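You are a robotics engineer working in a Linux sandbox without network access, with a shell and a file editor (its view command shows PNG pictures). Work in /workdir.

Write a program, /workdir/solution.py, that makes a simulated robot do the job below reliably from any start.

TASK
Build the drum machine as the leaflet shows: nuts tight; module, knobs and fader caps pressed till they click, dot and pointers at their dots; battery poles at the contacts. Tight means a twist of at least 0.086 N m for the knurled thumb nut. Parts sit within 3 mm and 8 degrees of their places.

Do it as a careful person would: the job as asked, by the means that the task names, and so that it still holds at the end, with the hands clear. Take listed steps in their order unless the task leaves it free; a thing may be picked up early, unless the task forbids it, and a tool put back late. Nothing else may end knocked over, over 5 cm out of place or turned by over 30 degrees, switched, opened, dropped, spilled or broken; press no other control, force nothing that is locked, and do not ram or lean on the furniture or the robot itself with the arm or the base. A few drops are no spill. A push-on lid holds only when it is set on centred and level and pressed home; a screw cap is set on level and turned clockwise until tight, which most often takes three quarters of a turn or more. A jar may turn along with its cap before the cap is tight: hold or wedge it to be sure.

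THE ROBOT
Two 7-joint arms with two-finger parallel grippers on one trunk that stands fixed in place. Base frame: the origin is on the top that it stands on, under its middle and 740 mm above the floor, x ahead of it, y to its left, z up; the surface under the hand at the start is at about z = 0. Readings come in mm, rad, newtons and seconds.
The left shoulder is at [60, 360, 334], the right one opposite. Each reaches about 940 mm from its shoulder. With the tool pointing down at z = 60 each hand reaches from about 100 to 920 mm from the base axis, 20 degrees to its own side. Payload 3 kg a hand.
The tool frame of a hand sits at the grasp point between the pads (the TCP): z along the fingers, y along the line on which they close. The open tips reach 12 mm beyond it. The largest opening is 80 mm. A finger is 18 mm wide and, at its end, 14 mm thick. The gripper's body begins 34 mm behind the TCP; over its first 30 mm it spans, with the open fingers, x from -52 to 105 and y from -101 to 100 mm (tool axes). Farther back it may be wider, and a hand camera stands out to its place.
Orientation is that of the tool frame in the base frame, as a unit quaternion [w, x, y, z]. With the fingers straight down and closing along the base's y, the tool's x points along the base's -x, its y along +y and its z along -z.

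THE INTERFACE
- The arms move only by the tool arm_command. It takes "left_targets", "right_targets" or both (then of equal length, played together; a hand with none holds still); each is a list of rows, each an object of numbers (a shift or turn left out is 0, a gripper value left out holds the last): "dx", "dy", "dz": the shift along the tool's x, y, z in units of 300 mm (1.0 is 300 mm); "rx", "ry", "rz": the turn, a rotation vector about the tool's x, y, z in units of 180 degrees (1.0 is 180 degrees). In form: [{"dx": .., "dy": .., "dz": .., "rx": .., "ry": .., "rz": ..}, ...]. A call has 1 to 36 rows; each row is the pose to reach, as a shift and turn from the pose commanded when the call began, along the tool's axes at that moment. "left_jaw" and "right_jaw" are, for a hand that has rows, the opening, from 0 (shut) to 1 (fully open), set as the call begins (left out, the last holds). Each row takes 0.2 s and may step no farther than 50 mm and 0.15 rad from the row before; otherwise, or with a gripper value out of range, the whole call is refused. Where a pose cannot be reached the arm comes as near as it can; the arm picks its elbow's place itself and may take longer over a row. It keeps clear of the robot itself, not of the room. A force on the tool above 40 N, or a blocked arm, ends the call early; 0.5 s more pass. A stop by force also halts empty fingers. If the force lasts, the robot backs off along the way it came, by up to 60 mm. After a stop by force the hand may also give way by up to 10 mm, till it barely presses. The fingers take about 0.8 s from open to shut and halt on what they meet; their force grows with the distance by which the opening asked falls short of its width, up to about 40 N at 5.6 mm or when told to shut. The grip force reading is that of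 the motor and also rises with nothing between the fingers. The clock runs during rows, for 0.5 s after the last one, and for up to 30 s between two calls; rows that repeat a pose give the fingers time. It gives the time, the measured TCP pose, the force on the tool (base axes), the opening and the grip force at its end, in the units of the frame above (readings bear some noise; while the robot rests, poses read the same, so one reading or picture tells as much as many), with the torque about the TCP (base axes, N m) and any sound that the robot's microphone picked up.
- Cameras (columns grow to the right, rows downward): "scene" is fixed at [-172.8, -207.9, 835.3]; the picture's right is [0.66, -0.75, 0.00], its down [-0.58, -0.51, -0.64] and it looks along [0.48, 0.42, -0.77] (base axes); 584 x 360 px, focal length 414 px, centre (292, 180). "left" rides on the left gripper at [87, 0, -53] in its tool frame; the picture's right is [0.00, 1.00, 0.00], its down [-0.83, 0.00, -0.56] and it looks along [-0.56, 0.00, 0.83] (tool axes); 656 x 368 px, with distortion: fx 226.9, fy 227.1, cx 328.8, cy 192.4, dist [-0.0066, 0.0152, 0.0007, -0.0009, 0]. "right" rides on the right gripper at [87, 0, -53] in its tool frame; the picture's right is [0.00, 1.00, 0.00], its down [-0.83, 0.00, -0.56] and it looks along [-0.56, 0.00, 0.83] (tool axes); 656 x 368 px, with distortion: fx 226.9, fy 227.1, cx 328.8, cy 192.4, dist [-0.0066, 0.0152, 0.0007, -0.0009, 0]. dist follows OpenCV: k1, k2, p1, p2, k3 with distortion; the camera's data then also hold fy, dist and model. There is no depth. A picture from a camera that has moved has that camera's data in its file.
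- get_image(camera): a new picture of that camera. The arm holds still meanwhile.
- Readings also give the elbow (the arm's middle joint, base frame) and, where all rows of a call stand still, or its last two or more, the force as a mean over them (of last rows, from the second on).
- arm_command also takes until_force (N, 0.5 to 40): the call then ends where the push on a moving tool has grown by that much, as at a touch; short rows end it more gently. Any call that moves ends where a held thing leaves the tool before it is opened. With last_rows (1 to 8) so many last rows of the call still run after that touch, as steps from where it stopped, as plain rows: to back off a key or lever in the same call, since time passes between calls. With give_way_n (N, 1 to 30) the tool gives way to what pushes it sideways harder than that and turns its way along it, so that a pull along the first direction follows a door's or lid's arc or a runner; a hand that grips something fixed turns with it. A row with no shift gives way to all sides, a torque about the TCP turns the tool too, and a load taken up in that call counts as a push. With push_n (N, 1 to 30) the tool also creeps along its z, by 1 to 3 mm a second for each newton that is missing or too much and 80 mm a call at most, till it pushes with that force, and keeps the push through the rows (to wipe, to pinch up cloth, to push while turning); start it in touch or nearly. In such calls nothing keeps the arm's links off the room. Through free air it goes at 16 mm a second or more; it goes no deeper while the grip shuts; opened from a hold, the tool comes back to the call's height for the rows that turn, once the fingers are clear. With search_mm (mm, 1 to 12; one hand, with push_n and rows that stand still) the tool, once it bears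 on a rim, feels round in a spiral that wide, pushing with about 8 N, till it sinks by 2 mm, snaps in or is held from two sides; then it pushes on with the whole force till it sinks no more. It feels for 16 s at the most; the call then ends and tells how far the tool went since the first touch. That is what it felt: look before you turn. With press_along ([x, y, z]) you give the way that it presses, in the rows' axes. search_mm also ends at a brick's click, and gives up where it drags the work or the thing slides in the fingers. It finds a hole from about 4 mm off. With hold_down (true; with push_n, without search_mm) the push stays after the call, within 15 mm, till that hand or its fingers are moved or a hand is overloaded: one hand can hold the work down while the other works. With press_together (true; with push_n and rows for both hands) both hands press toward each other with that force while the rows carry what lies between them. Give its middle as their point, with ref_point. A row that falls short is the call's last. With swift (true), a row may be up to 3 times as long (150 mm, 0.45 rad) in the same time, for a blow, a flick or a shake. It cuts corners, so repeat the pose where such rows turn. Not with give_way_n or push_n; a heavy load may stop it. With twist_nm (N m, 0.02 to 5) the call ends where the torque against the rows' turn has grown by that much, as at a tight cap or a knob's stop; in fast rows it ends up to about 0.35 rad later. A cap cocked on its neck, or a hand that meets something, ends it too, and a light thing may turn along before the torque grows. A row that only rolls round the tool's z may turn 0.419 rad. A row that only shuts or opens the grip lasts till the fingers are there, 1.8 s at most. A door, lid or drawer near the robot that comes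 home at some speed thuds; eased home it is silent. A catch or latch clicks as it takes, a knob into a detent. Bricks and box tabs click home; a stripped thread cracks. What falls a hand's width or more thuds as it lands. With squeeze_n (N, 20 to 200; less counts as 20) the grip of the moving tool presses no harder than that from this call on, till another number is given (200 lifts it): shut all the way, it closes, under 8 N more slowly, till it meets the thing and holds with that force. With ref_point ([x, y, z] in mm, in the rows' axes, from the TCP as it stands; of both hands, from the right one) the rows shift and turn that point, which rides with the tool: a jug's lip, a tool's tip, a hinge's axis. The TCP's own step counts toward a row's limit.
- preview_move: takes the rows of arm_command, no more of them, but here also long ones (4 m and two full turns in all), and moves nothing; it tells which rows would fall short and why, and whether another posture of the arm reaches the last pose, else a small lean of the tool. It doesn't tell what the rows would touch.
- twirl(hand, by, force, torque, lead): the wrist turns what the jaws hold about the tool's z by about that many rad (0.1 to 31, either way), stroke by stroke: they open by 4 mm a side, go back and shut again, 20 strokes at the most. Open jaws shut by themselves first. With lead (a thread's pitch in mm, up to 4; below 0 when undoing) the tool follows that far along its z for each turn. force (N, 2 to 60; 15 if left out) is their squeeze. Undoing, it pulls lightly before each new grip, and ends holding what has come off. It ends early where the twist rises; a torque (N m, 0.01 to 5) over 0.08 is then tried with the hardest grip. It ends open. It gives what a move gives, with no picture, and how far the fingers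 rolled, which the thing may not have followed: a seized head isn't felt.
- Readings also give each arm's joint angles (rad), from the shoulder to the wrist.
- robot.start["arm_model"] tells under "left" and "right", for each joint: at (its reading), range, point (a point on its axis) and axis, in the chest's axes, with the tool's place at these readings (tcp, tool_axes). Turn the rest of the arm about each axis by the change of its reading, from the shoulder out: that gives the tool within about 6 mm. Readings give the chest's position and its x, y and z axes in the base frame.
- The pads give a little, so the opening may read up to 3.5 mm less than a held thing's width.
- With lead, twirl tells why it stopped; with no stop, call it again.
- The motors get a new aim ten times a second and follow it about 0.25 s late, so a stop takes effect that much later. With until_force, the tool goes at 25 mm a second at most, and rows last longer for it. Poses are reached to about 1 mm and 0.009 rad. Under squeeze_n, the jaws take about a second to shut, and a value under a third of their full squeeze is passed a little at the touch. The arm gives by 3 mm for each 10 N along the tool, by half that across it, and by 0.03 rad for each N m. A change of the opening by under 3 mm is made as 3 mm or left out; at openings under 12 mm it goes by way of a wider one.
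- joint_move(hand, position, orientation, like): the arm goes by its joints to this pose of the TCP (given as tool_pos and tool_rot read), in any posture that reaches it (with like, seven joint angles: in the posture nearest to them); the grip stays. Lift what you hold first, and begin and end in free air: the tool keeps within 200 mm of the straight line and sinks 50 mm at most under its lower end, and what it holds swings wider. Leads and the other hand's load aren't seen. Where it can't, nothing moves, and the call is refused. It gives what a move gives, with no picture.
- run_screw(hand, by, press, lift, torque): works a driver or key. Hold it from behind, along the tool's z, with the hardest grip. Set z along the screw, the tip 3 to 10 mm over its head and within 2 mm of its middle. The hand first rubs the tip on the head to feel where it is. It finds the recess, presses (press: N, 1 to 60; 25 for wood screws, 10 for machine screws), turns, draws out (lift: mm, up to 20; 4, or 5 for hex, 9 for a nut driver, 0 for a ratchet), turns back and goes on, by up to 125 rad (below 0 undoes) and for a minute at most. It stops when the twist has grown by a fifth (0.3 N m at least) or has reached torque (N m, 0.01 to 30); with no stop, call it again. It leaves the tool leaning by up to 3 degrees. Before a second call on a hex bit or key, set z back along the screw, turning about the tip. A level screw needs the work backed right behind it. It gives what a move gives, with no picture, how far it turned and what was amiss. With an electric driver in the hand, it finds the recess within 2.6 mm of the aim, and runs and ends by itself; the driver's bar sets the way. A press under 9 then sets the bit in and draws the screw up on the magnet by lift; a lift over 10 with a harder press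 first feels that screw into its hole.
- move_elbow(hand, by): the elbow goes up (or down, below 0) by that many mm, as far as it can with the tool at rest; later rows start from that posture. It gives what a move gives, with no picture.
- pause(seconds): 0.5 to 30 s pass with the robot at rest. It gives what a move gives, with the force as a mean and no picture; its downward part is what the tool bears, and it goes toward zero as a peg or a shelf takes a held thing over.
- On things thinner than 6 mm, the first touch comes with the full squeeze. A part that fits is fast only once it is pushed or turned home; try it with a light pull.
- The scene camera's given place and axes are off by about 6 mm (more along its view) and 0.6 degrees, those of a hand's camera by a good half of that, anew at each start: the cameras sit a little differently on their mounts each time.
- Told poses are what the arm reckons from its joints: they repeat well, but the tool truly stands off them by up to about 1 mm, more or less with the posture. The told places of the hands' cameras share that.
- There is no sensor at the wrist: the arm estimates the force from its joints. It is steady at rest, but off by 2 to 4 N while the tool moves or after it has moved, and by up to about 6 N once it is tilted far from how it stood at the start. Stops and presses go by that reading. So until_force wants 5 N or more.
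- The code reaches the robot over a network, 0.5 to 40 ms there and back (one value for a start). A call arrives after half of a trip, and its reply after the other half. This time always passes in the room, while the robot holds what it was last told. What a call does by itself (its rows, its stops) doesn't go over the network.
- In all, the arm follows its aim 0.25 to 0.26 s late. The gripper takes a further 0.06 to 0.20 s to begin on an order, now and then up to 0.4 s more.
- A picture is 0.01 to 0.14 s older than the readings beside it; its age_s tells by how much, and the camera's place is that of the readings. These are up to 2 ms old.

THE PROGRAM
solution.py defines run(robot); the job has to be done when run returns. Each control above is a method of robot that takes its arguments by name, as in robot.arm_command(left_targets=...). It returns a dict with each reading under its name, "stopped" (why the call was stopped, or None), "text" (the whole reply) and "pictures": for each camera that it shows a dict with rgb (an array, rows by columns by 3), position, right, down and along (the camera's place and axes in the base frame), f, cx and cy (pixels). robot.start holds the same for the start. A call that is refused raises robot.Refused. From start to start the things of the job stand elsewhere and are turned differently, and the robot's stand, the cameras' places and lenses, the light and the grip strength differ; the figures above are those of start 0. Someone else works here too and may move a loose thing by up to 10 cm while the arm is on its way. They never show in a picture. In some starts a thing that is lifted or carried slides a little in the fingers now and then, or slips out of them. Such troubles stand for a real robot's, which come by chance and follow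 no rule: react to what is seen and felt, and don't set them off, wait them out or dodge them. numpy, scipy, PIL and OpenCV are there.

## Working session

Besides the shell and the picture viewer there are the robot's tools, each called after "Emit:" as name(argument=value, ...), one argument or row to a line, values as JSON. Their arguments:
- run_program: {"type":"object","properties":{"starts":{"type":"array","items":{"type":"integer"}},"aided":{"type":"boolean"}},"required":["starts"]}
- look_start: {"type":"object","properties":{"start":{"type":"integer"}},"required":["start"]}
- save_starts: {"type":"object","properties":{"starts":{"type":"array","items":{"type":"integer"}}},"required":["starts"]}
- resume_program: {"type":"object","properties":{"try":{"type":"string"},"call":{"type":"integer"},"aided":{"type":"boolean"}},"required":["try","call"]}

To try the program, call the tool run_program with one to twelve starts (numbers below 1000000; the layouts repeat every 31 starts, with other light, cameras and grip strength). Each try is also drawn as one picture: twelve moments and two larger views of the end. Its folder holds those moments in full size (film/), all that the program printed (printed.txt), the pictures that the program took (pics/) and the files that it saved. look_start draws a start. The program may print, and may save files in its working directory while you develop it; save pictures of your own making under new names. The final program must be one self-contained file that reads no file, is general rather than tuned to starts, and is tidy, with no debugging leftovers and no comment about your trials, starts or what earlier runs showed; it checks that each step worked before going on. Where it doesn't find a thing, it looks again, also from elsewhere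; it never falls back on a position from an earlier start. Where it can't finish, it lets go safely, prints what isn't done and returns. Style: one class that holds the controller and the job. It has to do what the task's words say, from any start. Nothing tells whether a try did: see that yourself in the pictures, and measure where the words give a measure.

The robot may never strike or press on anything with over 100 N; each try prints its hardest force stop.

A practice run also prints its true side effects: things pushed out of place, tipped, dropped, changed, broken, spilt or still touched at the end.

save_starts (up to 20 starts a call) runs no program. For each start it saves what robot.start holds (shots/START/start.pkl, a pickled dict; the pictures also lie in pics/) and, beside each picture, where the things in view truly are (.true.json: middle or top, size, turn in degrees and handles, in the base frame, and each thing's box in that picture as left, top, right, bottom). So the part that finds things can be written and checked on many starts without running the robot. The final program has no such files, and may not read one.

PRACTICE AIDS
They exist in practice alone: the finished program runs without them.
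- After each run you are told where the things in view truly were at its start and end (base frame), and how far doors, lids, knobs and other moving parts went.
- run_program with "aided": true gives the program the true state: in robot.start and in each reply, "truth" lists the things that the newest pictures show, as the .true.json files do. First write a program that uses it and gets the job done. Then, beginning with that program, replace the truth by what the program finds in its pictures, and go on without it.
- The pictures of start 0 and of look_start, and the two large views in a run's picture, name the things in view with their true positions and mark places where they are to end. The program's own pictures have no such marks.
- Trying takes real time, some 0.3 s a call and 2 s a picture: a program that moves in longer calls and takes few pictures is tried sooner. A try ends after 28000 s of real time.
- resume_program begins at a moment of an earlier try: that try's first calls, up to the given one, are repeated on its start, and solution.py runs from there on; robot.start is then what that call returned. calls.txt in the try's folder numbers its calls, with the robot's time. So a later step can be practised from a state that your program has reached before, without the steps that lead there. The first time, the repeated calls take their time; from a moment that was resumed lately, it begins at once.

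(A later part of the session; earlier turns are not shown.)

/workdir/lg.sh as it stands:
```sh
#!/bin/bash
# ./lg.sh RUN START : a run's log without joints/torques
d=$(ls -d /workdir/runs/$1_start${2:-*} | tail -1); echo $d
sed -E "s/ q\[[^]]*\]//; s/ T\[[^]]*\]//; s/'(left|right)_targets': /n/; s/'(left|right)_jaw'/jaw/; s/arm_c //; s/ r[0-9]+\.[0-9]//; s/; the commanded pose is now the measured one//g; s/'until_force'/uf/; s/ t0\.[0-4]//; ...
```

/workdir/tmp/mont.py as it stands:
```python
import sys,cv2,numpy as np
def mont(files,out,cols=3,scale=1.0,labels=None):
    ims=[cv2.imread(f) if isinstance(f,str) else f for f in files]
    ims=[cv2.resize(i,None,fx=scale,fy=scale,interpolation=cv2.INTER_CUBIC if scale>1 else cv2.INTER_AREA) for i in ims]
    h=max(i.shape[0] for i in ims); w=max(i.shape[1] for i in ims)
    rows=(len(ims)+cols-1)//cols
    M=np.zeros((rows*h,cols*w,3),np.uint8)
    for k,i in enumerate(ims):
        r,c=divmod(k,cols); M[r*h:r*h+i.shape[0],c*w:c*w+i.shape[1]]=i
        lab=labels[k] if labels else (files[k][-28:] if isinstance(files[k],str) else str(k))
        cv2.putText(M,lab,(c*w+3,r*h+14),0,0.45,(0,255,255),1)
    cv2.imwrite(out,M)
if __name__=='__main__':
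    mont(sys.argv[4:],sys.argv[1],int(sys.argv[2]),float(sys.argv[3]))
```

```bash
cd /workdir && cat src/10_geom.py; cat tmp/off.py | head -80
```

```text
    # ------------------------------------------------------------------ geometry

    @staticmethod
    def _pose(x=0.0, y=0.0, z=0.0, yaw=0.0, pitch=0.0):
        pose = np.eye(4)
        pose[:3, :3] = Rotation.from_euler("ZY", [yaw, pitch], degrees=True).as_matrix()
        pose[:3, 3] = x, y, z
        return pose

    @classmethod
    def _down(cls, x, y, z, yaw=0.0, pitch=0.0):
        """A tool pose with the fingers down; at yaw 0 the camera is on the side of -x."""
        return cls._pose(x, y, z, yaw, pitch) @ POINTING_DOWN

    @staticmethod
    def _shifted(pose, x=0.0, y=0.0, z=0.0):
        pose = pose.copy()
        pose[:3, 3] += x, y, z
        return pose

    @staticmethod
    def _twisted(pose, twist):
        """The pose shifted by twist[:3] and turned about its origin by twist[3:] (degrees)."""
        pose = pose.copy()
        pose[:3, :3] = cv2.Rodrigues(np.radians(twist[3:6]))[0] @ pose[:3, :3]
        pose[:3, 3] += twist[:3]
        return pose

    @staticmethod
    def _between(start, end):
        """The twist, in base axes, that takes one pose to another."""
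        turn = Rotation.from_matrix(end[:3, :3] @ start[:3, :3].T).as_rotvec(degrees=True)
        return np.r_[end[:3, 3] - start[:3, 3], turn]

    @staticmethod
    def _apply(pose, points):
        return np.asarray(points, float) @ pose[:3, :3].T + pose[:3, 3]

    @staticmethod
    def _yaw(pose):
        return np.degrees(np.arctan2(-pose[0, 1], pose[1, 1]))

    @staticmethod
    def _ring(length, width, x=0.0, y=0.0, z=0.0):
        """Corners of a level rectangle, or of a circle if the width is 0, anticlockwise."""
        if width:
            flat = np.array([[1, -1], [1, 1], [-1, 1], [-1, -1]]) * [length / 2, width / 2]
        else:
            angles = np.linspace(0, 2 * np.pi, 24, endpoint=False)
            flat = np.c_[np.cos(angles), np.sin(angles)] * length / 2
        return np.c_[flat + [x, y], np.full(len(flat), z)]

    @classmethod
    def _corners(cls, *solids):
        return np.vstack([cls._ring(length, width, x, y, z)
                          for length, width, foot, top, x, y, _ in solids for z in (foot, top)])

    @staticmethod
    def _along(ring, spacing, margin=0.0):
        """Points on a closed polygon with their directions, as rows of six numbers."""
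        rows = []
        for start, end in zip(ring, np.roll(ring, -1, axis=0)):
            length = np.linalg.norm(end - start)
            count = max(1, int((length - 2 * margin) / spacing))
            steps = margin + (np.arange(count) + 0.5) * (length - 2 * margin) / count
            way = (end - start) / length
            rows.append(np.c_[start + steps[:, None] * way, np.tile(way, (count, 1))])
        return np.vstack(rows)

import sys,pickle,numpy as np,cv2
sys.path.insert(0,'/workdir/tmp')
from types import SimpleNamespace as NS
from core import *
from mont import mont
np.set_printoptions(precision=2, suppress=True, linewidth=220)
def builder(start=5,cls=DrumMachineBuilder):
    st=pickle.load(open(f'/workdir/shots/{start}/start.pkl','rb'))
    return cls(NS(start=st))
def blur(v):
    w=NS(**vars(v)); w.raw=v.rgb; w.rgb=cv2.GaussianBlur(v.rgb.astype(np.float32),(0,0),.6); w.light=cv2.GaussianBlur((v.rgb.astype(np.float32)/255)**2.2,(0,0),.6); return w
def views(run):
    import glob
    d=glob.glob(f'/workdir/runs/{int(run):03d}_*')[0]
    return [blur(v) for v in pickle.load(open(d+'/pics.pkl','rb'))]
def oldview(p):
    T=np.eye(4); T[:3,3],T[:3,:3]=p[p['cam']+'_pose']
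    return blur(NS(camera=p['cam'],rgb=p['rgb'],centre=np.array(p['position'],float),axes=np.stack([p['right'],p['down'],p['along']],1),focal=np.array([p['f'],p.get('fy',p['f'])]),middle=np.array([p['cx'],p['cy']]),dist=np.array(p.get('dist',np.zeros(5))),tool=T,width=p[p['cam']+'_w'],tag=p['tag']))
def gam(im,g=0.65): return (255*(np.clip(im,0,255)/255.)**g).astype(np.uint8)
def crop(b,v,centre,half=40,s=5,pts=(),g=.65,mount=None):
    u=b._project(v,centre,mount); x0,y0=u-half
    M=np.array([[s,0,-x0*s],[0,s,-y0*s]],float)
    im=np.ascontiguousarray(gam(cv2.warpAffine(v.raw,M,(int(2*half*s),)*2,flags=cv2.INTER_CUBIC),g)[...,::-1])
    for P,col in pts:
        for q in (b._project(v,P,mount) if P.shape[1]==3 else P): cv2.circle(im,(int(round((q[0]-x0)*s)),int(round((q[1]-y0)*s))),1,col,-1)
    return im
def ortho(b,v,pose,box,s=4,z=0,g=.65):
    x0,x1,y0,y1=box
    X,Y=np.meshgrid(x0+(np.arange(int((x1-x0)*s))+.5)/s,y1-(np.arange(int((y1-y0)*s))+.5)/s)
    uv=b._project(v,b._apply(pose,np.stack([X,Y,np.full_like(X,z)],-1))).astype(np.float32)
    return np.ascontiguousarray(gam(cv2.remap(v.raw,uv[...,0],uv[...,1],cv2.INTER_CUBIC),g)[...,::-1])
def sh(b,p): return f"{p[:3,3]} y{b._yaw(p):.2f} t{np.degrees(np.arccos(min(1,abs(p[2,2])))):.1f}"
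def sviews(run,s):
    return [blur(v) for v in pickle.load(open(f'/workdir/runs/{int(run):03d}_start{s}/pics.pkl','rb'))]
import glob
def world(s):
    d=sorted(glob.glob(f'/workdir/runs/0[23][07-9]_start{s}/world.pkl'))[-1]
    b=builder(s); vars(b).update(pickle.load(open(d,'rb'))); b.distances=b.distances.astype(np.float32)
    V=[blur(v) for v in pickle.load(open(d.replace('world','pics'),'rb'))]
    b.state=dict(b.state)
    for h in HANDS: b.state[h+'_joint angles']=(b._rest_posture(h,b.case.pose[:3,3])*b.arms[h].signs).tolist()
    return b,V
import os
_world=world
def world(s,fresh=False):
    b,V=_world(s); f=f'/workdir/tmp/map{s}.pkl'
    if fresh or not os.path.exists(f):
        b.solid[:]=True; b._carve(V[:-4]); pickle.dump((np.packbits(b.solid),b.distances.astype(np.float16)),open(f,'wb'))
    so,d=pickle.load(open(f,'rb')); b.solid=np.unpackbits(so)[:b.solid.size].reshape(b.solid.shape)>0; b.distances=d.astype(np.float32)
    return b,V

import json,re
class Lazy:
    def __init__(s,d):
        s.files=sorted([f for f in glob.glob(d+'/pics/*.png') if not os.path.basename(f).startswith('000')],key=lambda f:int(os.path.basename(f).split('_')[0]))
        if os.path.exists(d+'/meta.pkl'): s.meta=pickle.load(open(d+'/meta.pkl','rb'))
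        else:
            s.meta=[]; w={'l':80.,'r':80.}; case=pickle.load(open(d+'/world.pkl','rb'))['case'].pose
            for l in open(d+'/log.txt'):
                m=re.match(r' +#\d+ \S+ ([lr]) \{.* w([-\d.]+) g',l)
                if m: w[m[1]]=float(m[2])
                m=re.match(r' +#\d+ pic (\d+) (\w+) (.*)',l)
                if m:
                    p=json.load(open(s.files[int(m[1])][:-3]+'json')); ax=np.stack([p['right'],p['down'],p['along']],1)
                    T=np.eye(4); T[:3,:3]=ax@np.array([[0,1,0],[-.829,0,-.559],[-.559,0,.829]]); T[:3,3]=p['position']-T[:3,:3]@CAMERA
                    s.meta.append(NS(camera=m[2],centre=np.array(p['position']),axes=ax,focal=np.array([p['f'],p['fy']]),middle=np.array([p['cx'],p['cy']]),dist=np.array(p['dist'],float),tool=T,width=w[m[2][0]],tag=m[3],index=int(m[1]),case=case,loose=[],done=0,truth=None))
    def __len__(s): return len(s.meta)
    def __getitem__(s,i):
        if isinstance(i,slice): return [s[k] for k in range(*i.indices(len(s)))]
        v=NS(**vars(s.meta[i])); v.rgb=cv2.imread(s.files[s.meta[i].index])[...,::-1].copy(); return blur(v)
_sviews=sviews
def sviews(run,s):
    d=f'/workdir/runs/{int(run):03d}_start{s}'
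    return _sviews(run,s) if int(run)<36 else Lazy(d)
def rworld(run,s):
    b=builder(s%31); vars(b).update(pickle.load(open(f'/workdir/runs/{int(run):03d}_start{s}/world.pkl','rb'))); b.distances=b.distances.astype(np.float32)
    b.state=dict(b.state)
    for h in HANDS: b.state[h+'_joint angles']=(b._rest_posture(h,b.case.pose[:3,3])*b.arms[h].signs).tolist()
    return b,sviews(run,s)
_world2=world
```

```bash
cd /workdir && for s in 204 190 210; do echo "== $s"; ./lg.sh 047 $s | grep -n -B6 -A3 "near the robot" | cut -c1-260 | head -40; done; grep -h "near the robot" runs/047_start*/log.txt | grep '#' | cut -c1-520
```

```text
== 204
372- #222 l {n1} -> [205.7 86.4 98.3] y90.1 F[-0.7, 0.3, -3.7] w27.5 g38.3 t367 
373- #223 pic 51 left seat pad
374- fit 1 2 [206.62 85.98 76.27] y179.8 d [-0.01 -0. 0.15 0. 0. 0. ] 24 0.8
375- HOLD pad [0.49 0. 0. -0. -0. -0. ] True
376- fit 2 3 [270.27 84.67 0. ] y-90.2 d [0.73 -1.04 0. 0. 0. -0.14] 173 0.84
377- fit 1 6 [270.08 84.71 0.17] y-90.2 d [-0.19 0.04 0.17 0.14 -0.07 -0.08] 156 0.9
378: #224 l {uf: 12, n3} -> [204.2 85.8 74.5] y90.1 F[-0.9, 0.1, -0.7] w27.5 g38.0 t369 STOP stopped in row 2 (left hand): the arm was blocked (arm near the robot's body)| stopped in row 2 (left hand): the arm was blocked (arm near the robot's body)
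379- INSERTED pad foot-rest 17.7 off [-0.91 0.48 23.23 0.13 0.19 0.06]
380:TROUBLE attempt the left hand did not arrive: stopped in row 2 (left hand): the arm was blocked (arm near the robot's body) @ ['_insert', '_insert', '_expect_at']
381- #225 l {n3} -> [204.2 85.6 104.9] y90.0 F[-1.4, 2.2, -0.9] w27.5 g38.2 t371
382-STEP 6 pad blue t371 real 423 call 225
383- REFUSED joint_move {} joint_move was refused: it found no way there; nothing moved to [206.69 84.19 98.27] q [0.81 0.55 -1.59 2.89 1.18 0.6 -0.31] from [1.03 0.3 -1.89 2.95 0.79 0.4 3.1 ] other [1.16 -0.13 -2.09 1.1 -0.02 1.97 0.01]
== 190
266- #159 l {n1} -> [225.4 100.7 99. ] y-171.4 F[0.2, -0.7, 2.5] w27.6 g45.4 t267 
267- #160 pic 41 left seat pad
268- fit 1 2 [225.42 99.63 76.02] y8.4 d [-0. 0. 0.27 0. 0. 0. ] 25 0.81
269- HOLD pad [0.07 -0.49 0. 0. -0. 0. ] True
270- fit 2 3 [270.54 88.41 0. ] y-171.8 d [-0.59 -0.04 0. 0. 0. -0.03] 112 0.74
271- fit 1 6 [270.59 88.45 0.19] y-171.8 d [0.05 0.03 0.19 0.02 -0.04 -0.02] 91 0.72
272: #161 l {uf: 12, n3} -> [224.7 101.4 74.4] y-171.4 F[-1.3, -1.5, 2.0] w27.6 g45.5 t269 STOP stopped in row 2 (left hand): the arm was blocked (arm near the robot's body)| stopped in row 2 (left hand): the arm was blocked (arm near the robot's body)
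273- INSERTED pad foot-rest 17.5 off [-0.62 0.24 22.98 -0.11 0.14 0.2 ]
274:TROUBLE attempt the left hand did not arrive: stopped in row 2 (left hand): the arm was blocked (arm near the robot's body) @ ['_insert', '_insert', '_expect_at']
275- #162 l {n3} -> [224.6 101.3 104.2] y-171.4 F[1.5, 0.4, 2.4] w27.6 g45.0 t270
276-STEP 4 pad red t270 real 329 call 162
277- REFUSED joint_move {} joint_move was refused: it found no way there; nothing moved to [224.34 99.91 98.42] q [0.91 0.62 -1.58 2.9 1.24 0.67 -0.41] from [1.15 0.29 -1.92 2.96 0.78 0.38 1.47] other [0.73 -0.14 -1.65 1.1 -0.03 2.02 0.02]
== 210
1029- ALIGNED [0.04 -0.05 0.01 0.04 0.26 0.2 ]
1030- #665 l {uf: 9, n5} -> [260.2 435.6 60. ] y-141.9 F[-1.0, 0.1, 1.9] w16.6 g35.6 t1164 STOP stopped in row 5 (left hand): TOUCH 
1031- INSERTED nut foot-rest 0.4 off [0.06 0.15 4.89 0.07 -0.22 -0.2 ]
1032- #666 l {n1, jaw: 26.4} -> [260.2 435.7 59.9] y-141.9 F[-1.4, 0.8, 0.6] w26.5 g0.0 t1165 
1033- #667 l {n1} -> [260.5 435.5 56.7] y-141.9 F[-1.4, 1.2, 0.7] w26.5 g0.2 t1166 
1034- #668 l {'squeeze_n': 20, n8, jaw: 0.0} -> [260. 435.5 56.3] y77.9 F[-1.6, 1.4, 1.5] w16.8 g16.9 t1169 
1035: #669 l {n12, jaw: 26.4} -> [260.4 435.9 55.4] y-166.4 F[-1.3, 1.7, 0.5] w26.9 g0.1 t1171 STOP stopped in row 8 (left hand): the arm was blocked (arm near the robot's body)| stopped in row 8 (left hand): the arm was blocked (arm near the robot's body)
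1036:TROUBLE attempt the left hand did not arrive: stopped in row 8 (left hand): the arm was blocked (arm near the robot's body) @ ['_screw', '_roll', '_expect_at']
1037- #670 l {n1, jaw: 31.9} -> [260.4 435.8 55.4] y-166.4 F[-1.1, 1.7, 0.5] w31.7 g0.1 t1172
1038- #671 l {n4} -> [260.3 436.1 97.2] y-166.4 F[-1.9, 0.6, -0.9] w31.7 g0.0 t1173
1039- #672 l {n3} -> [330.7 506.4 97.1] y-166.7 F[-0.9, 0.8, -0.1] w31.7 g0.1 t1174
--
1053- fit 2 2 [259.85 435.98 44.09] y-111.9 d [-0.23 -0.28 -0.39 0. 0. 0. ] 30 0.83
1054- fit 1 2 [259.85 436.05 44.16] y-111.9 d [0.01 0.07 0.08 0. 0. 0. ] 24 1.0
1055- HELD [-0.21 0.19 15.54] y0.0
1056- #679 l {n1, jaw: 26.4} -> [260.1 436.2 59.7] y-111.9 F[-0.9, 1.5, 0.0] w26.9 g0.0 t1182
1057- #680 l {n1} -> [259.6 435.4 55.7] y-111.9 F[-0.1, 1.1, -0.1] w26.9 g0.1 t1183
1058- #681 l {'squeeze_n': 20, n10, jaw: 0.0} -> [259.6 435.3 55.8] y77.8 F[-0.2, 0.6, -0.3] w16.8 g20.5 t1186
1059: #682 l {n12, jaw: 26.4} -> [259.9 436.5 55.4] y-164.5 F[-1.5, 1.2, 0.1] w26.9 g0.0 t1188 STOP stopped in row 8 (left hand): the arm was blocked (arm near the robot's body)| stopped in row 8 (left hand): the arm was blocked (arm near the robot's body)
1060:TROUBLE attempt the left hand did not arrive: stopped in row 8 (left hand): the arm was blocked (arm near the robot's body) @ ['_screw', '_roll', '_expect_at']
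1061- #683 l {n1, jaw: 31.9} -> [259.9 436.5 55.4] y-164.5 F[-1.5, 1.2, 0.1] w31.7 g0.1 t1189
1062- #684 l {n4} -> [259.5 436.3 96.7] y-164.5 F[-1.1, 1.2, 0.9] w31.7 g0.1 t1190
1063- #685 l {n3} -> [330. 506.8 96.9] y-164.7 F[-1.7, 0.2, 1.1] w31.7 g0.0 t1192
  #161 arm_c l {'until_force': 12, 'left_targets': 3} -> [224.7 101.4  74.4] y-171.4 t0.1 F[-1.3, -1.5, 2.0] T[0.24, -0.08, 0.01] w27.6 g45.5 q[ 0.54  0.1  -1.37  2.97  0.58  0.18  1.59] t269 r1.9 STOP stopped in row 2 (left hand): the arm was blocked (arm near the robot's body); the commanded pose is now the measured one stops so far: 1 | stopped in row 2 (left hand): the arm was blocked (arm near the robot's body); the commanded pose is now the measured one
  #224 arm_c l {'until_force': 12, 'left_targets': 3} -> [204.2  85.8  74.5] y90.1 t0.4 F[-0.9, 0.1, -0.7] T[-0.12, 0.15, 0.05] w27.5 g38.0 q[ 0.44  0.13 -1.33  2.95  0.65  0.2   3.18] t369 r2.7 STOP stopped in row 2 (left hand): the arm was blocked (arm near the robot's body); the commanded pose is now the measured one stops so far: 1 | stopped in row 2 (left hand): the arm was blocked (arm near the robot's body); the commanded pose is now the measured one
  #669 arm_c l {'left_targets': 12, 'left_jaw': 26.4} -> [260.4 435.9  55.4] y-166.4 t0.2 F[-1.3, 1.7, 0.5] T[-0.3, -0.05, 0.01] w26.9 g0.1 q[-0.17  0.23  0.82  2.87  2.2  -0.2   1.34] t1171 r2.6 STOP stopped in row 8 (left hand): the arm was blocked (arm near the robot's body); the commanded pose is now the measured one stops so far: 1 | stopped in row 8 (left hand): the arm was blocked (arm near the robot's body); the commanded pose is now the measured one
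  #682 arm_c l {'left_targets': 12, 'left_jaw': 26.4} -> [259.9 436.5  55.4] y-164.5 t0.1 F[-1.5, 1.2, 0.1] T[-0.11, -0.09, 0.01] w26.9 g0.0 q[-0.14  0.22  0.81  2.87  2.18 -0.2   1.33] t1188 r2.5 STOP stopped in row 8 (left hand): the arm was blocked (arm near the robot's body); the commanded pose is now the measured one stops so far: 2 | stopped in row 8 (left hand): the arm was blocked (arm near the robot's body); the commanded pose is now the measured one
```

```bash
cd /workdir && ./lg.sh 047 210 | sed -n 1060,1125p | grep -v ' fit ' | cut -c1-200; grep -h '#66[6-9] \|#68[0-2] \|#69[0-9] ' runs/047_start210/log.txt | sed -E 's/.*(#[0-9]+).*(y-?[0-9.]+) t.* (q\[[^]]*\]).*/\1 \2 \3/'; ./lg.sh 047 192 | grep -B12 -A25 'no room to turn' | grep -v ' fit ' | cut -c1-200
```

```text
TROUBLE attempt the left hand did not arrive: stopped in row 8 (left hand): the arm was blocked (arm near the robot's body) @ ['_screw', '_roll', '_expect_at']
 #683 l {n1, jaw: 31.9} -> [259.9 436.5 55.4] y-164.5 F[-1.5, 1.2, 0.1] w31.7 g0.1 t1189
 #684 l {n4} -> [259.5 436.3 96.7] y-164.5 F[-1.1, 1.2, 0.9] w31.7 g0.1 t1190
 #685 l {n3} -> [330. 506.8 96.9] y-164.7 F[-1.7, 0.2, 1.1] w31.7 g0.0 t1192
STEP 12 nut yellow t1192 real 1780 call 685
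REGRIP
 REFUSED joint_move {} joint_move was refused: it found no way there; nothing moved to [317.66 486.02 147.14] q [-0.47 -0.84 1.24 2.98 1.12 0.9 0.19] from [-0.36 0.41 1.04 2.53 2.38 -0.52 1.07] other 
 #686 joint l {} -> [412.4 557.5 163.3] y-97.2 t28.4 F[-0.8, 1.9, -1.7] w31.7 g0.0 t1194
 REFUSED joint_move {} joint_move was refused: it found no way there; nothing moved to [317.66 486.02 147.14] q [-0.47 -0.84 1.24 2.98 1.12 0.9 0.19] from [-0.38 -0.17 1.11 2.74 1.78 0.13 0.65] other 
 #687 joint l {} -> [381.8 557. 166.9] y-59.4 t22.5 F[-2.0, 1.4, -0.6] w31.7 g0.1 t1196
 REFUSED joint_move {} joint_move was refused: it found no way there; nothing moved to [317.66 486.02 147.14] q [-0.47 -0.84 1.24 2.98 1.12 0.9 0.19] from [-0.4 -0.44 1.15 2.85 1.47 0.45 0.44] other [
 REFUSED joint_move {} joint_move was refused: it found no way there; nothing moved to [351.67 531.89 156.67] q [-0.46 -0.66 1.21 2.92 1.3 0.7 0.32] from [-0.4 -0.44 1.15 2.85 1.47 0.45 0.44] other [0
 #688 l {n5} -> [330.5 503. 149.7] y-31.1 t4.6 F[-0.9, 2.8, 0.1] w31.7 g0.0 t1197
 #689 l {n1} -> [318.3 485.8 146.9] y-27.0 F[-1.7, 2.3, 0.0] w31.7 g0.1 t1199
 #690 joint l {} -> [390.2 519.7 162.2] y-2.6 F[-2.1, 2.6, -0.8] w31.7 g0.1 t1201
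 #691 joint l {} -> [501.3 619.3 185.2] y121.8 t31.0 F[-1.9, 1.9, -0.1] w31.7 g0.0 t1203
 #692 joint l {} -> [260.7 436.4 89.8] y-142.1 F[-1.0, 2.4, 0.2] w31.7 g0.1 t1206
 #693 l {n1} -> [260.6 436.5 89.9] y-141.9 F[-1.1, 2.4, 0.1] w31.7 g0.0 t1207
 #694 pic 115 left regrip nut
 ONSEAT nut [0.02 -0.02 4.74 0. 0. 0. ]
 #695 l {uf: 12, n3, jaw: 26.4} -> [260.4 436.3 58.7] y-141.9 F[-1.5, 2.4, 0.4] w26.9 g0.0 t1209
 #696 l {'squeeze_n': 200, n1, jaw: 0.0} -> [260.3 436.3 58.7] y-141.9 F[-1.6, 2.5, 0.6] w16.6 g35.9 t1210
 #697 pic 116 left grasp nut
 HELD [-0.28 0.26 15.09] y-30.1
 #698 l {n1, jaw: 26.4} -> [260.3 436.3 58.7] y-141.9 F[-1.4, 2.2, 0.5] w26.7 g0.0 t1211
 #699 l {n1} -> [260.1 436.1 56.4] y-141.9 F[-1.1, 1.9, 0.9] w26.7 g0.0 t1211
 #700 l {'squeeze_n': 20, n10, jaw: 0.0} -> [260.2 436. 55.8] y33.0 F[-1.2, 2.5, 0.3] w16.8 g21.2 t1214
 #701 l {n10, jaw: 26.4} -> [260.1 436.5 55.6] y-126.3 F[-1.4, 0.7, -0.1] w26.7 g0.1 t1217
 #702 l {'squeeze_n': 20, n11, jaw: 0.0} -> [260.1 436.1 55.6] y32.8 F[-1.5, 0.7, 0.7] w17.4 g17.2 t1221
 #703 l {n10, jaw: 26.4} -> [259.9 436.6 55.4] y-126.3 F[-1.1, 1.2, 0.4] w26.5 g0.0 t1223
 #704 l {'squeeze_n': 20, n11, jaw: 0.0} -> [260.1 435.9 55.6] y32.6 F[-3.7, -1.1, 1.7] w16.8 g18.0 t1227
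 #705 l {n10, jaw: 26.4} -> [260.2 436.6 55.8] y-126.3 F[-1.0, -0.1, -0.5] w26.9 g0.0 t1230
 #706 l {'squeeze_n': 20, n11, jaw: 0.0} -> [260.3 436.1 55.5] y33.2 F[-1.6, 0.7, -1.2] w17.4 g17.3 t1234
 #707 l {n10, jaw: 26.4} -> [259.6 435.9 55.5] y-126.8 F[-0.6, 1.7, 0.2] w26.5 g0.0 t1237
 #708 l {'squeeze_n': 20, n11, jaw: 0.0} -> [259.8 436.1 56. ] y33.1 F[-1.5, 0.1, -3.5] w16.8 g17.9 t1241
 #709 l {n10, jaw: 26.4} -> [259.6 436.1 55.9] y-126.8 F[-1.5, 0.8, 0.2] w26.9 g0.1 t1245
 #710 l {'squeeze_n': 20, n11, jaw: 0.0} -> [259.4 435.8 55.2] y32.7 F[-3.8, 2.1, 0.6] w17.4 g17.8 t1248
 #711 l {n10, jaw: 26.4} -> [259.6 436.4 56.4] y-126.4 F[-1.8, 0.4, -0.7] w26.5 g0.1 t1251
 #712 l {'squeeze_n': 20, n11, jaw: 0.0} -> [260.4 436.3 55.3] y32.8 F[-1.6, 1.4, -2.6] w16.8 g17.0 t1254
 #713 l {n10, jaw: 26.4} -> [259.5 436.3 55.8] y-126.7 F[-2.1, 1.4, -0.3] w26.9 g0.1 t1257
 #714 l {'squeeze_n': 20, n11, jaw: 0.0} -> [259.9 436.2 55.3] y33.0 F[-1.0, 2.3, -0.8] w17.2 g21.6 t1260
 #715 l {n10, jaw: 26.4} -> [260.1 435.8 56.7] y-126.3 F[-1.2, 0.3, 0.9] w26.2 g0.0 t1263
 #716 l {'squeeze_n': 20, n11, jaw: 0.0} -> [260. 436.3 55.4] y33.0 F[-1.8, 2.3, 0.3] w16.8 g21.1 t1266
 #717 l {n10, jaw: 26.4} -> [259.6 436.3 55.4] y-126.5 F[-1.5, 1.5, -0.2] w26.7 g0.0 t1269
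 #718 l {'squeeze_n': 20, n11, jaw: 0.0} -> [259.6 436. 55.5] y32.9 F[-1.2, -0.5, 1.5] w17.2 g21.0 t1273
 #719 l {n6, jaw: 26.4} -> [260.1 435.9 56.7] y138.4 F[-2.1, -0.5, -0.2] w26.2 g0.0 t1275
 #720 l {'squeeze_n': 20, n7, jaw: 0.0} -> [259.2 435.7 55.5] y32.8 F[-3.7, -0.8, 2.1] w17.2 g20.0 t1278
 #721 l {n8, jaw: 26.4} -> [259.9 435.8 55.7] y-176.6 F[-1.8, 1.0, -0.6] w26.2 g0.0 t1280
 #722 twirl l {'by': np.float64(2.6179938779914944), 'torque': 0.13, 'lead': 0.8} -> [259.5 435.6 54.7] y48.0 F[-1.2, 1.4, -0.2] w27.7 g0.1 t1303 STOP the twist at the wrist rose to the torque asked f
 #723 l {n1, jaw: 36.7} -> [259.5 435.6 54.7] y48.0 F[-1.2, 1.3, -0.1] w36.8 g0.0 t1304
 #724 l {n4} -> [259.2 435.2 96.9] y48.0 F[-1.4, 1.5, 0.8] w36.8 g0.0 t1305
 #725 pic 117 left verify nut
 ONSEAT nut [-0.14 0.12 -0.9 0. 0. 0. ]
 TRUTH drum machine case [296.0, 323.0, 26.0] -112.0 0 [0.0, 52.0]
 TRUTH knurled thumb nut [260.0, 436.0, 45.0] -166.0 0 [39.0, 51.0]
STEP 13 knob black t1305 real 1971 call 725
#666 y-141.9 q[-0.06  0.21  0.65  2.81  2.47 -0.21  0.58]
#667 y-141.9 q[-0.01  0.22  0.6   2.81  2.44 -0.2   0.61]
#668 y77.9 q[ 0.22  0.22  0.23  2.75  2.88 -0.19  2.49]
#669 y-166.4 q[-0.17  0.23  0.82  2.87  2.2  -0.2   1.34]
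#680 y-111.9 q[-0.01  0.22  0.6   2.81  2.45 -0.2   0.07]
#681 y77.8 q[ 0.23  0.22  0.22  2.75  2.88 -0.19  2.5 ]
#682 y-164.5 q[-0.14  0.22  0.81  2.87  2.18 -0.2   1.33]
#690 y-2.6 q[ 0.2  -0.22  0.28  2.83  0.11  0.53  0.42]
#691 y121.8 q[ 0.34  0.1   0.02  2.5  -1.38 -0.01 -0.36]
#692 y-142.1 q[ 1.17  0.14 -0.93  2.77 -2.78 -0.3  -0.76]
#693 y-141.9 q[ 1.17  0.14 -0.92  2.77 -2.78 -0.3  -0.76]
  #694 pic 115 left regrip nut
#695 y-141.9 q[ 0.78  0.21 -0.62  2.8  -2.49 -0.2  -1.15]
#696 y-141.9 q[ 0.77  0.21 -0.62  2.8  -2.49 -0.2  -1.15]
  #697 pic 116 left grasp nut
#698 y-141.9 q[ 0.77  0.21 -0.62  2.8  -2.49 -0.2  -1.15]
#699 y-141.9 q[ 0.74  0.22 -0.6   2.81 -2.48 -0.19 -1.17]
 #451 joint l {} -> [146.4 10.1 90.8] y-25.7 F[2.2, -3.1, -1.2] w16.6 g30.3 t841 
 #452 l {n1} -> [146.5 9.9 90.7] y-25.7 F[2.1, -3.2, -1.1] w16.6 g29.9 t841 
 #453 pic 87 left seat nut
 HOLD nut [0.08 0.16 0.31 0. -0. -0. ] True
 #454 l {uf: 12, n3} -> [146. 8.1 66.3] y-25.1 F[2.2, -1.1, -0.8] w16.6 g29.8 t843 
 ALIGNED [-0.09 -0.1 -0.4 -0.11 -0.17 -0.11]
 #455 l {uf: 9, n5} -> [145.7 8.5 58.7] y-25.1 F[1.3, -0.8, -0.1] w16.6 g30.0 t845 STOP stopped in row 5 (left hand): TOUCH 
 INSERTED nut foot-rest 0.3 off [-0.21 0.5 4.8 0.11 0.17 0.11]
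TROUBLE attempt the wrist has no room to turn the nut @ ['_screw']
 #456 l {n1, jaw: 21.6} -> [145.7 8.5 58.6] y-25.1 F[1.4, -1.0, -0.6] w21.6 g0.1 t846 
 #457 l {n3} -> [145.7 8.3 96.9] y-25.1 F[2.0, -1.8, -0.5] w21.6 g0.1 t847 
STEP 12 nut yellow t847 real 1320 call 457
REGRIP
 #458 joint l {} -> [526. 261.9 374.5] y19.0 F[0.9, -1.3, -2.1] w21.6 g0.2 t850 
 #459 joint l {} -> [336.7 800.2 657.2] y54.5 t5.3 F[3.0, -1.3, -2.8] w21.6 g0.1 t854 
 #460 joint r {} -> [558.9 -299.5 440.3] y77.5 F[0.2, -1.6, 0.5] w36.7 g0.0 t857 
 #461 joint r {} -> [145.3 7.5 90.2] y-145.1 F[1.9, 0.1, 0.7] w36.7 g0.0 t860 
 #462 r {n1} -> [145.5 7.6 90.4] y-145.2 F[1.9, 0.1, 0.8] w36.7 g0.2 t860 
 #463 pic 88 right regrip nut
 ONSEAT nut [0.22 -0.31 5.09 0. 0. 0. ]
 #464 r {uf: 12, n3, jaw: 26.4} -> [145.3 9.7 59.1] y-145.7 F[-0.3, -0.8, -0.1] w26.6 g0.1 t862 
 #465 r {'squeeze_n': 200, n1, jaw: 0.0} -> [145.5 9.2 59. ] y-145.8 F[0.9, -2.8, -0.1] w16.9 g29.9 t863 
 #466 pic 89 right grasp nut
 HELD [-0.23 -0.6 14.58] y-150.0
 #467 r {n1, jaw: 26.4} -> [145.5 9.3 59. ] y-145.7 F[-0.1, -0.8, -0.3] w27.0 g0.0 t864 
 #468 r {n1} -> [145.6 9.5 56.2] y-145.8 F[-0.3, -0.8, -0.4] w27.0 g0.1 t865 
 #469 r {'squeeze_n': 20, n6, jaw: 0.0} -> [145.9 8.8 55.9] y133.8 F[1.3, -3.4, 1.5] w17.3 g17.2 t867 
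 #470 r {n6, jaw: 26.4} -> [145.4 10.1 56.2] y-125.4 F[1.0, -1.0, -0.8] w26.3 g0.0 t869 
```

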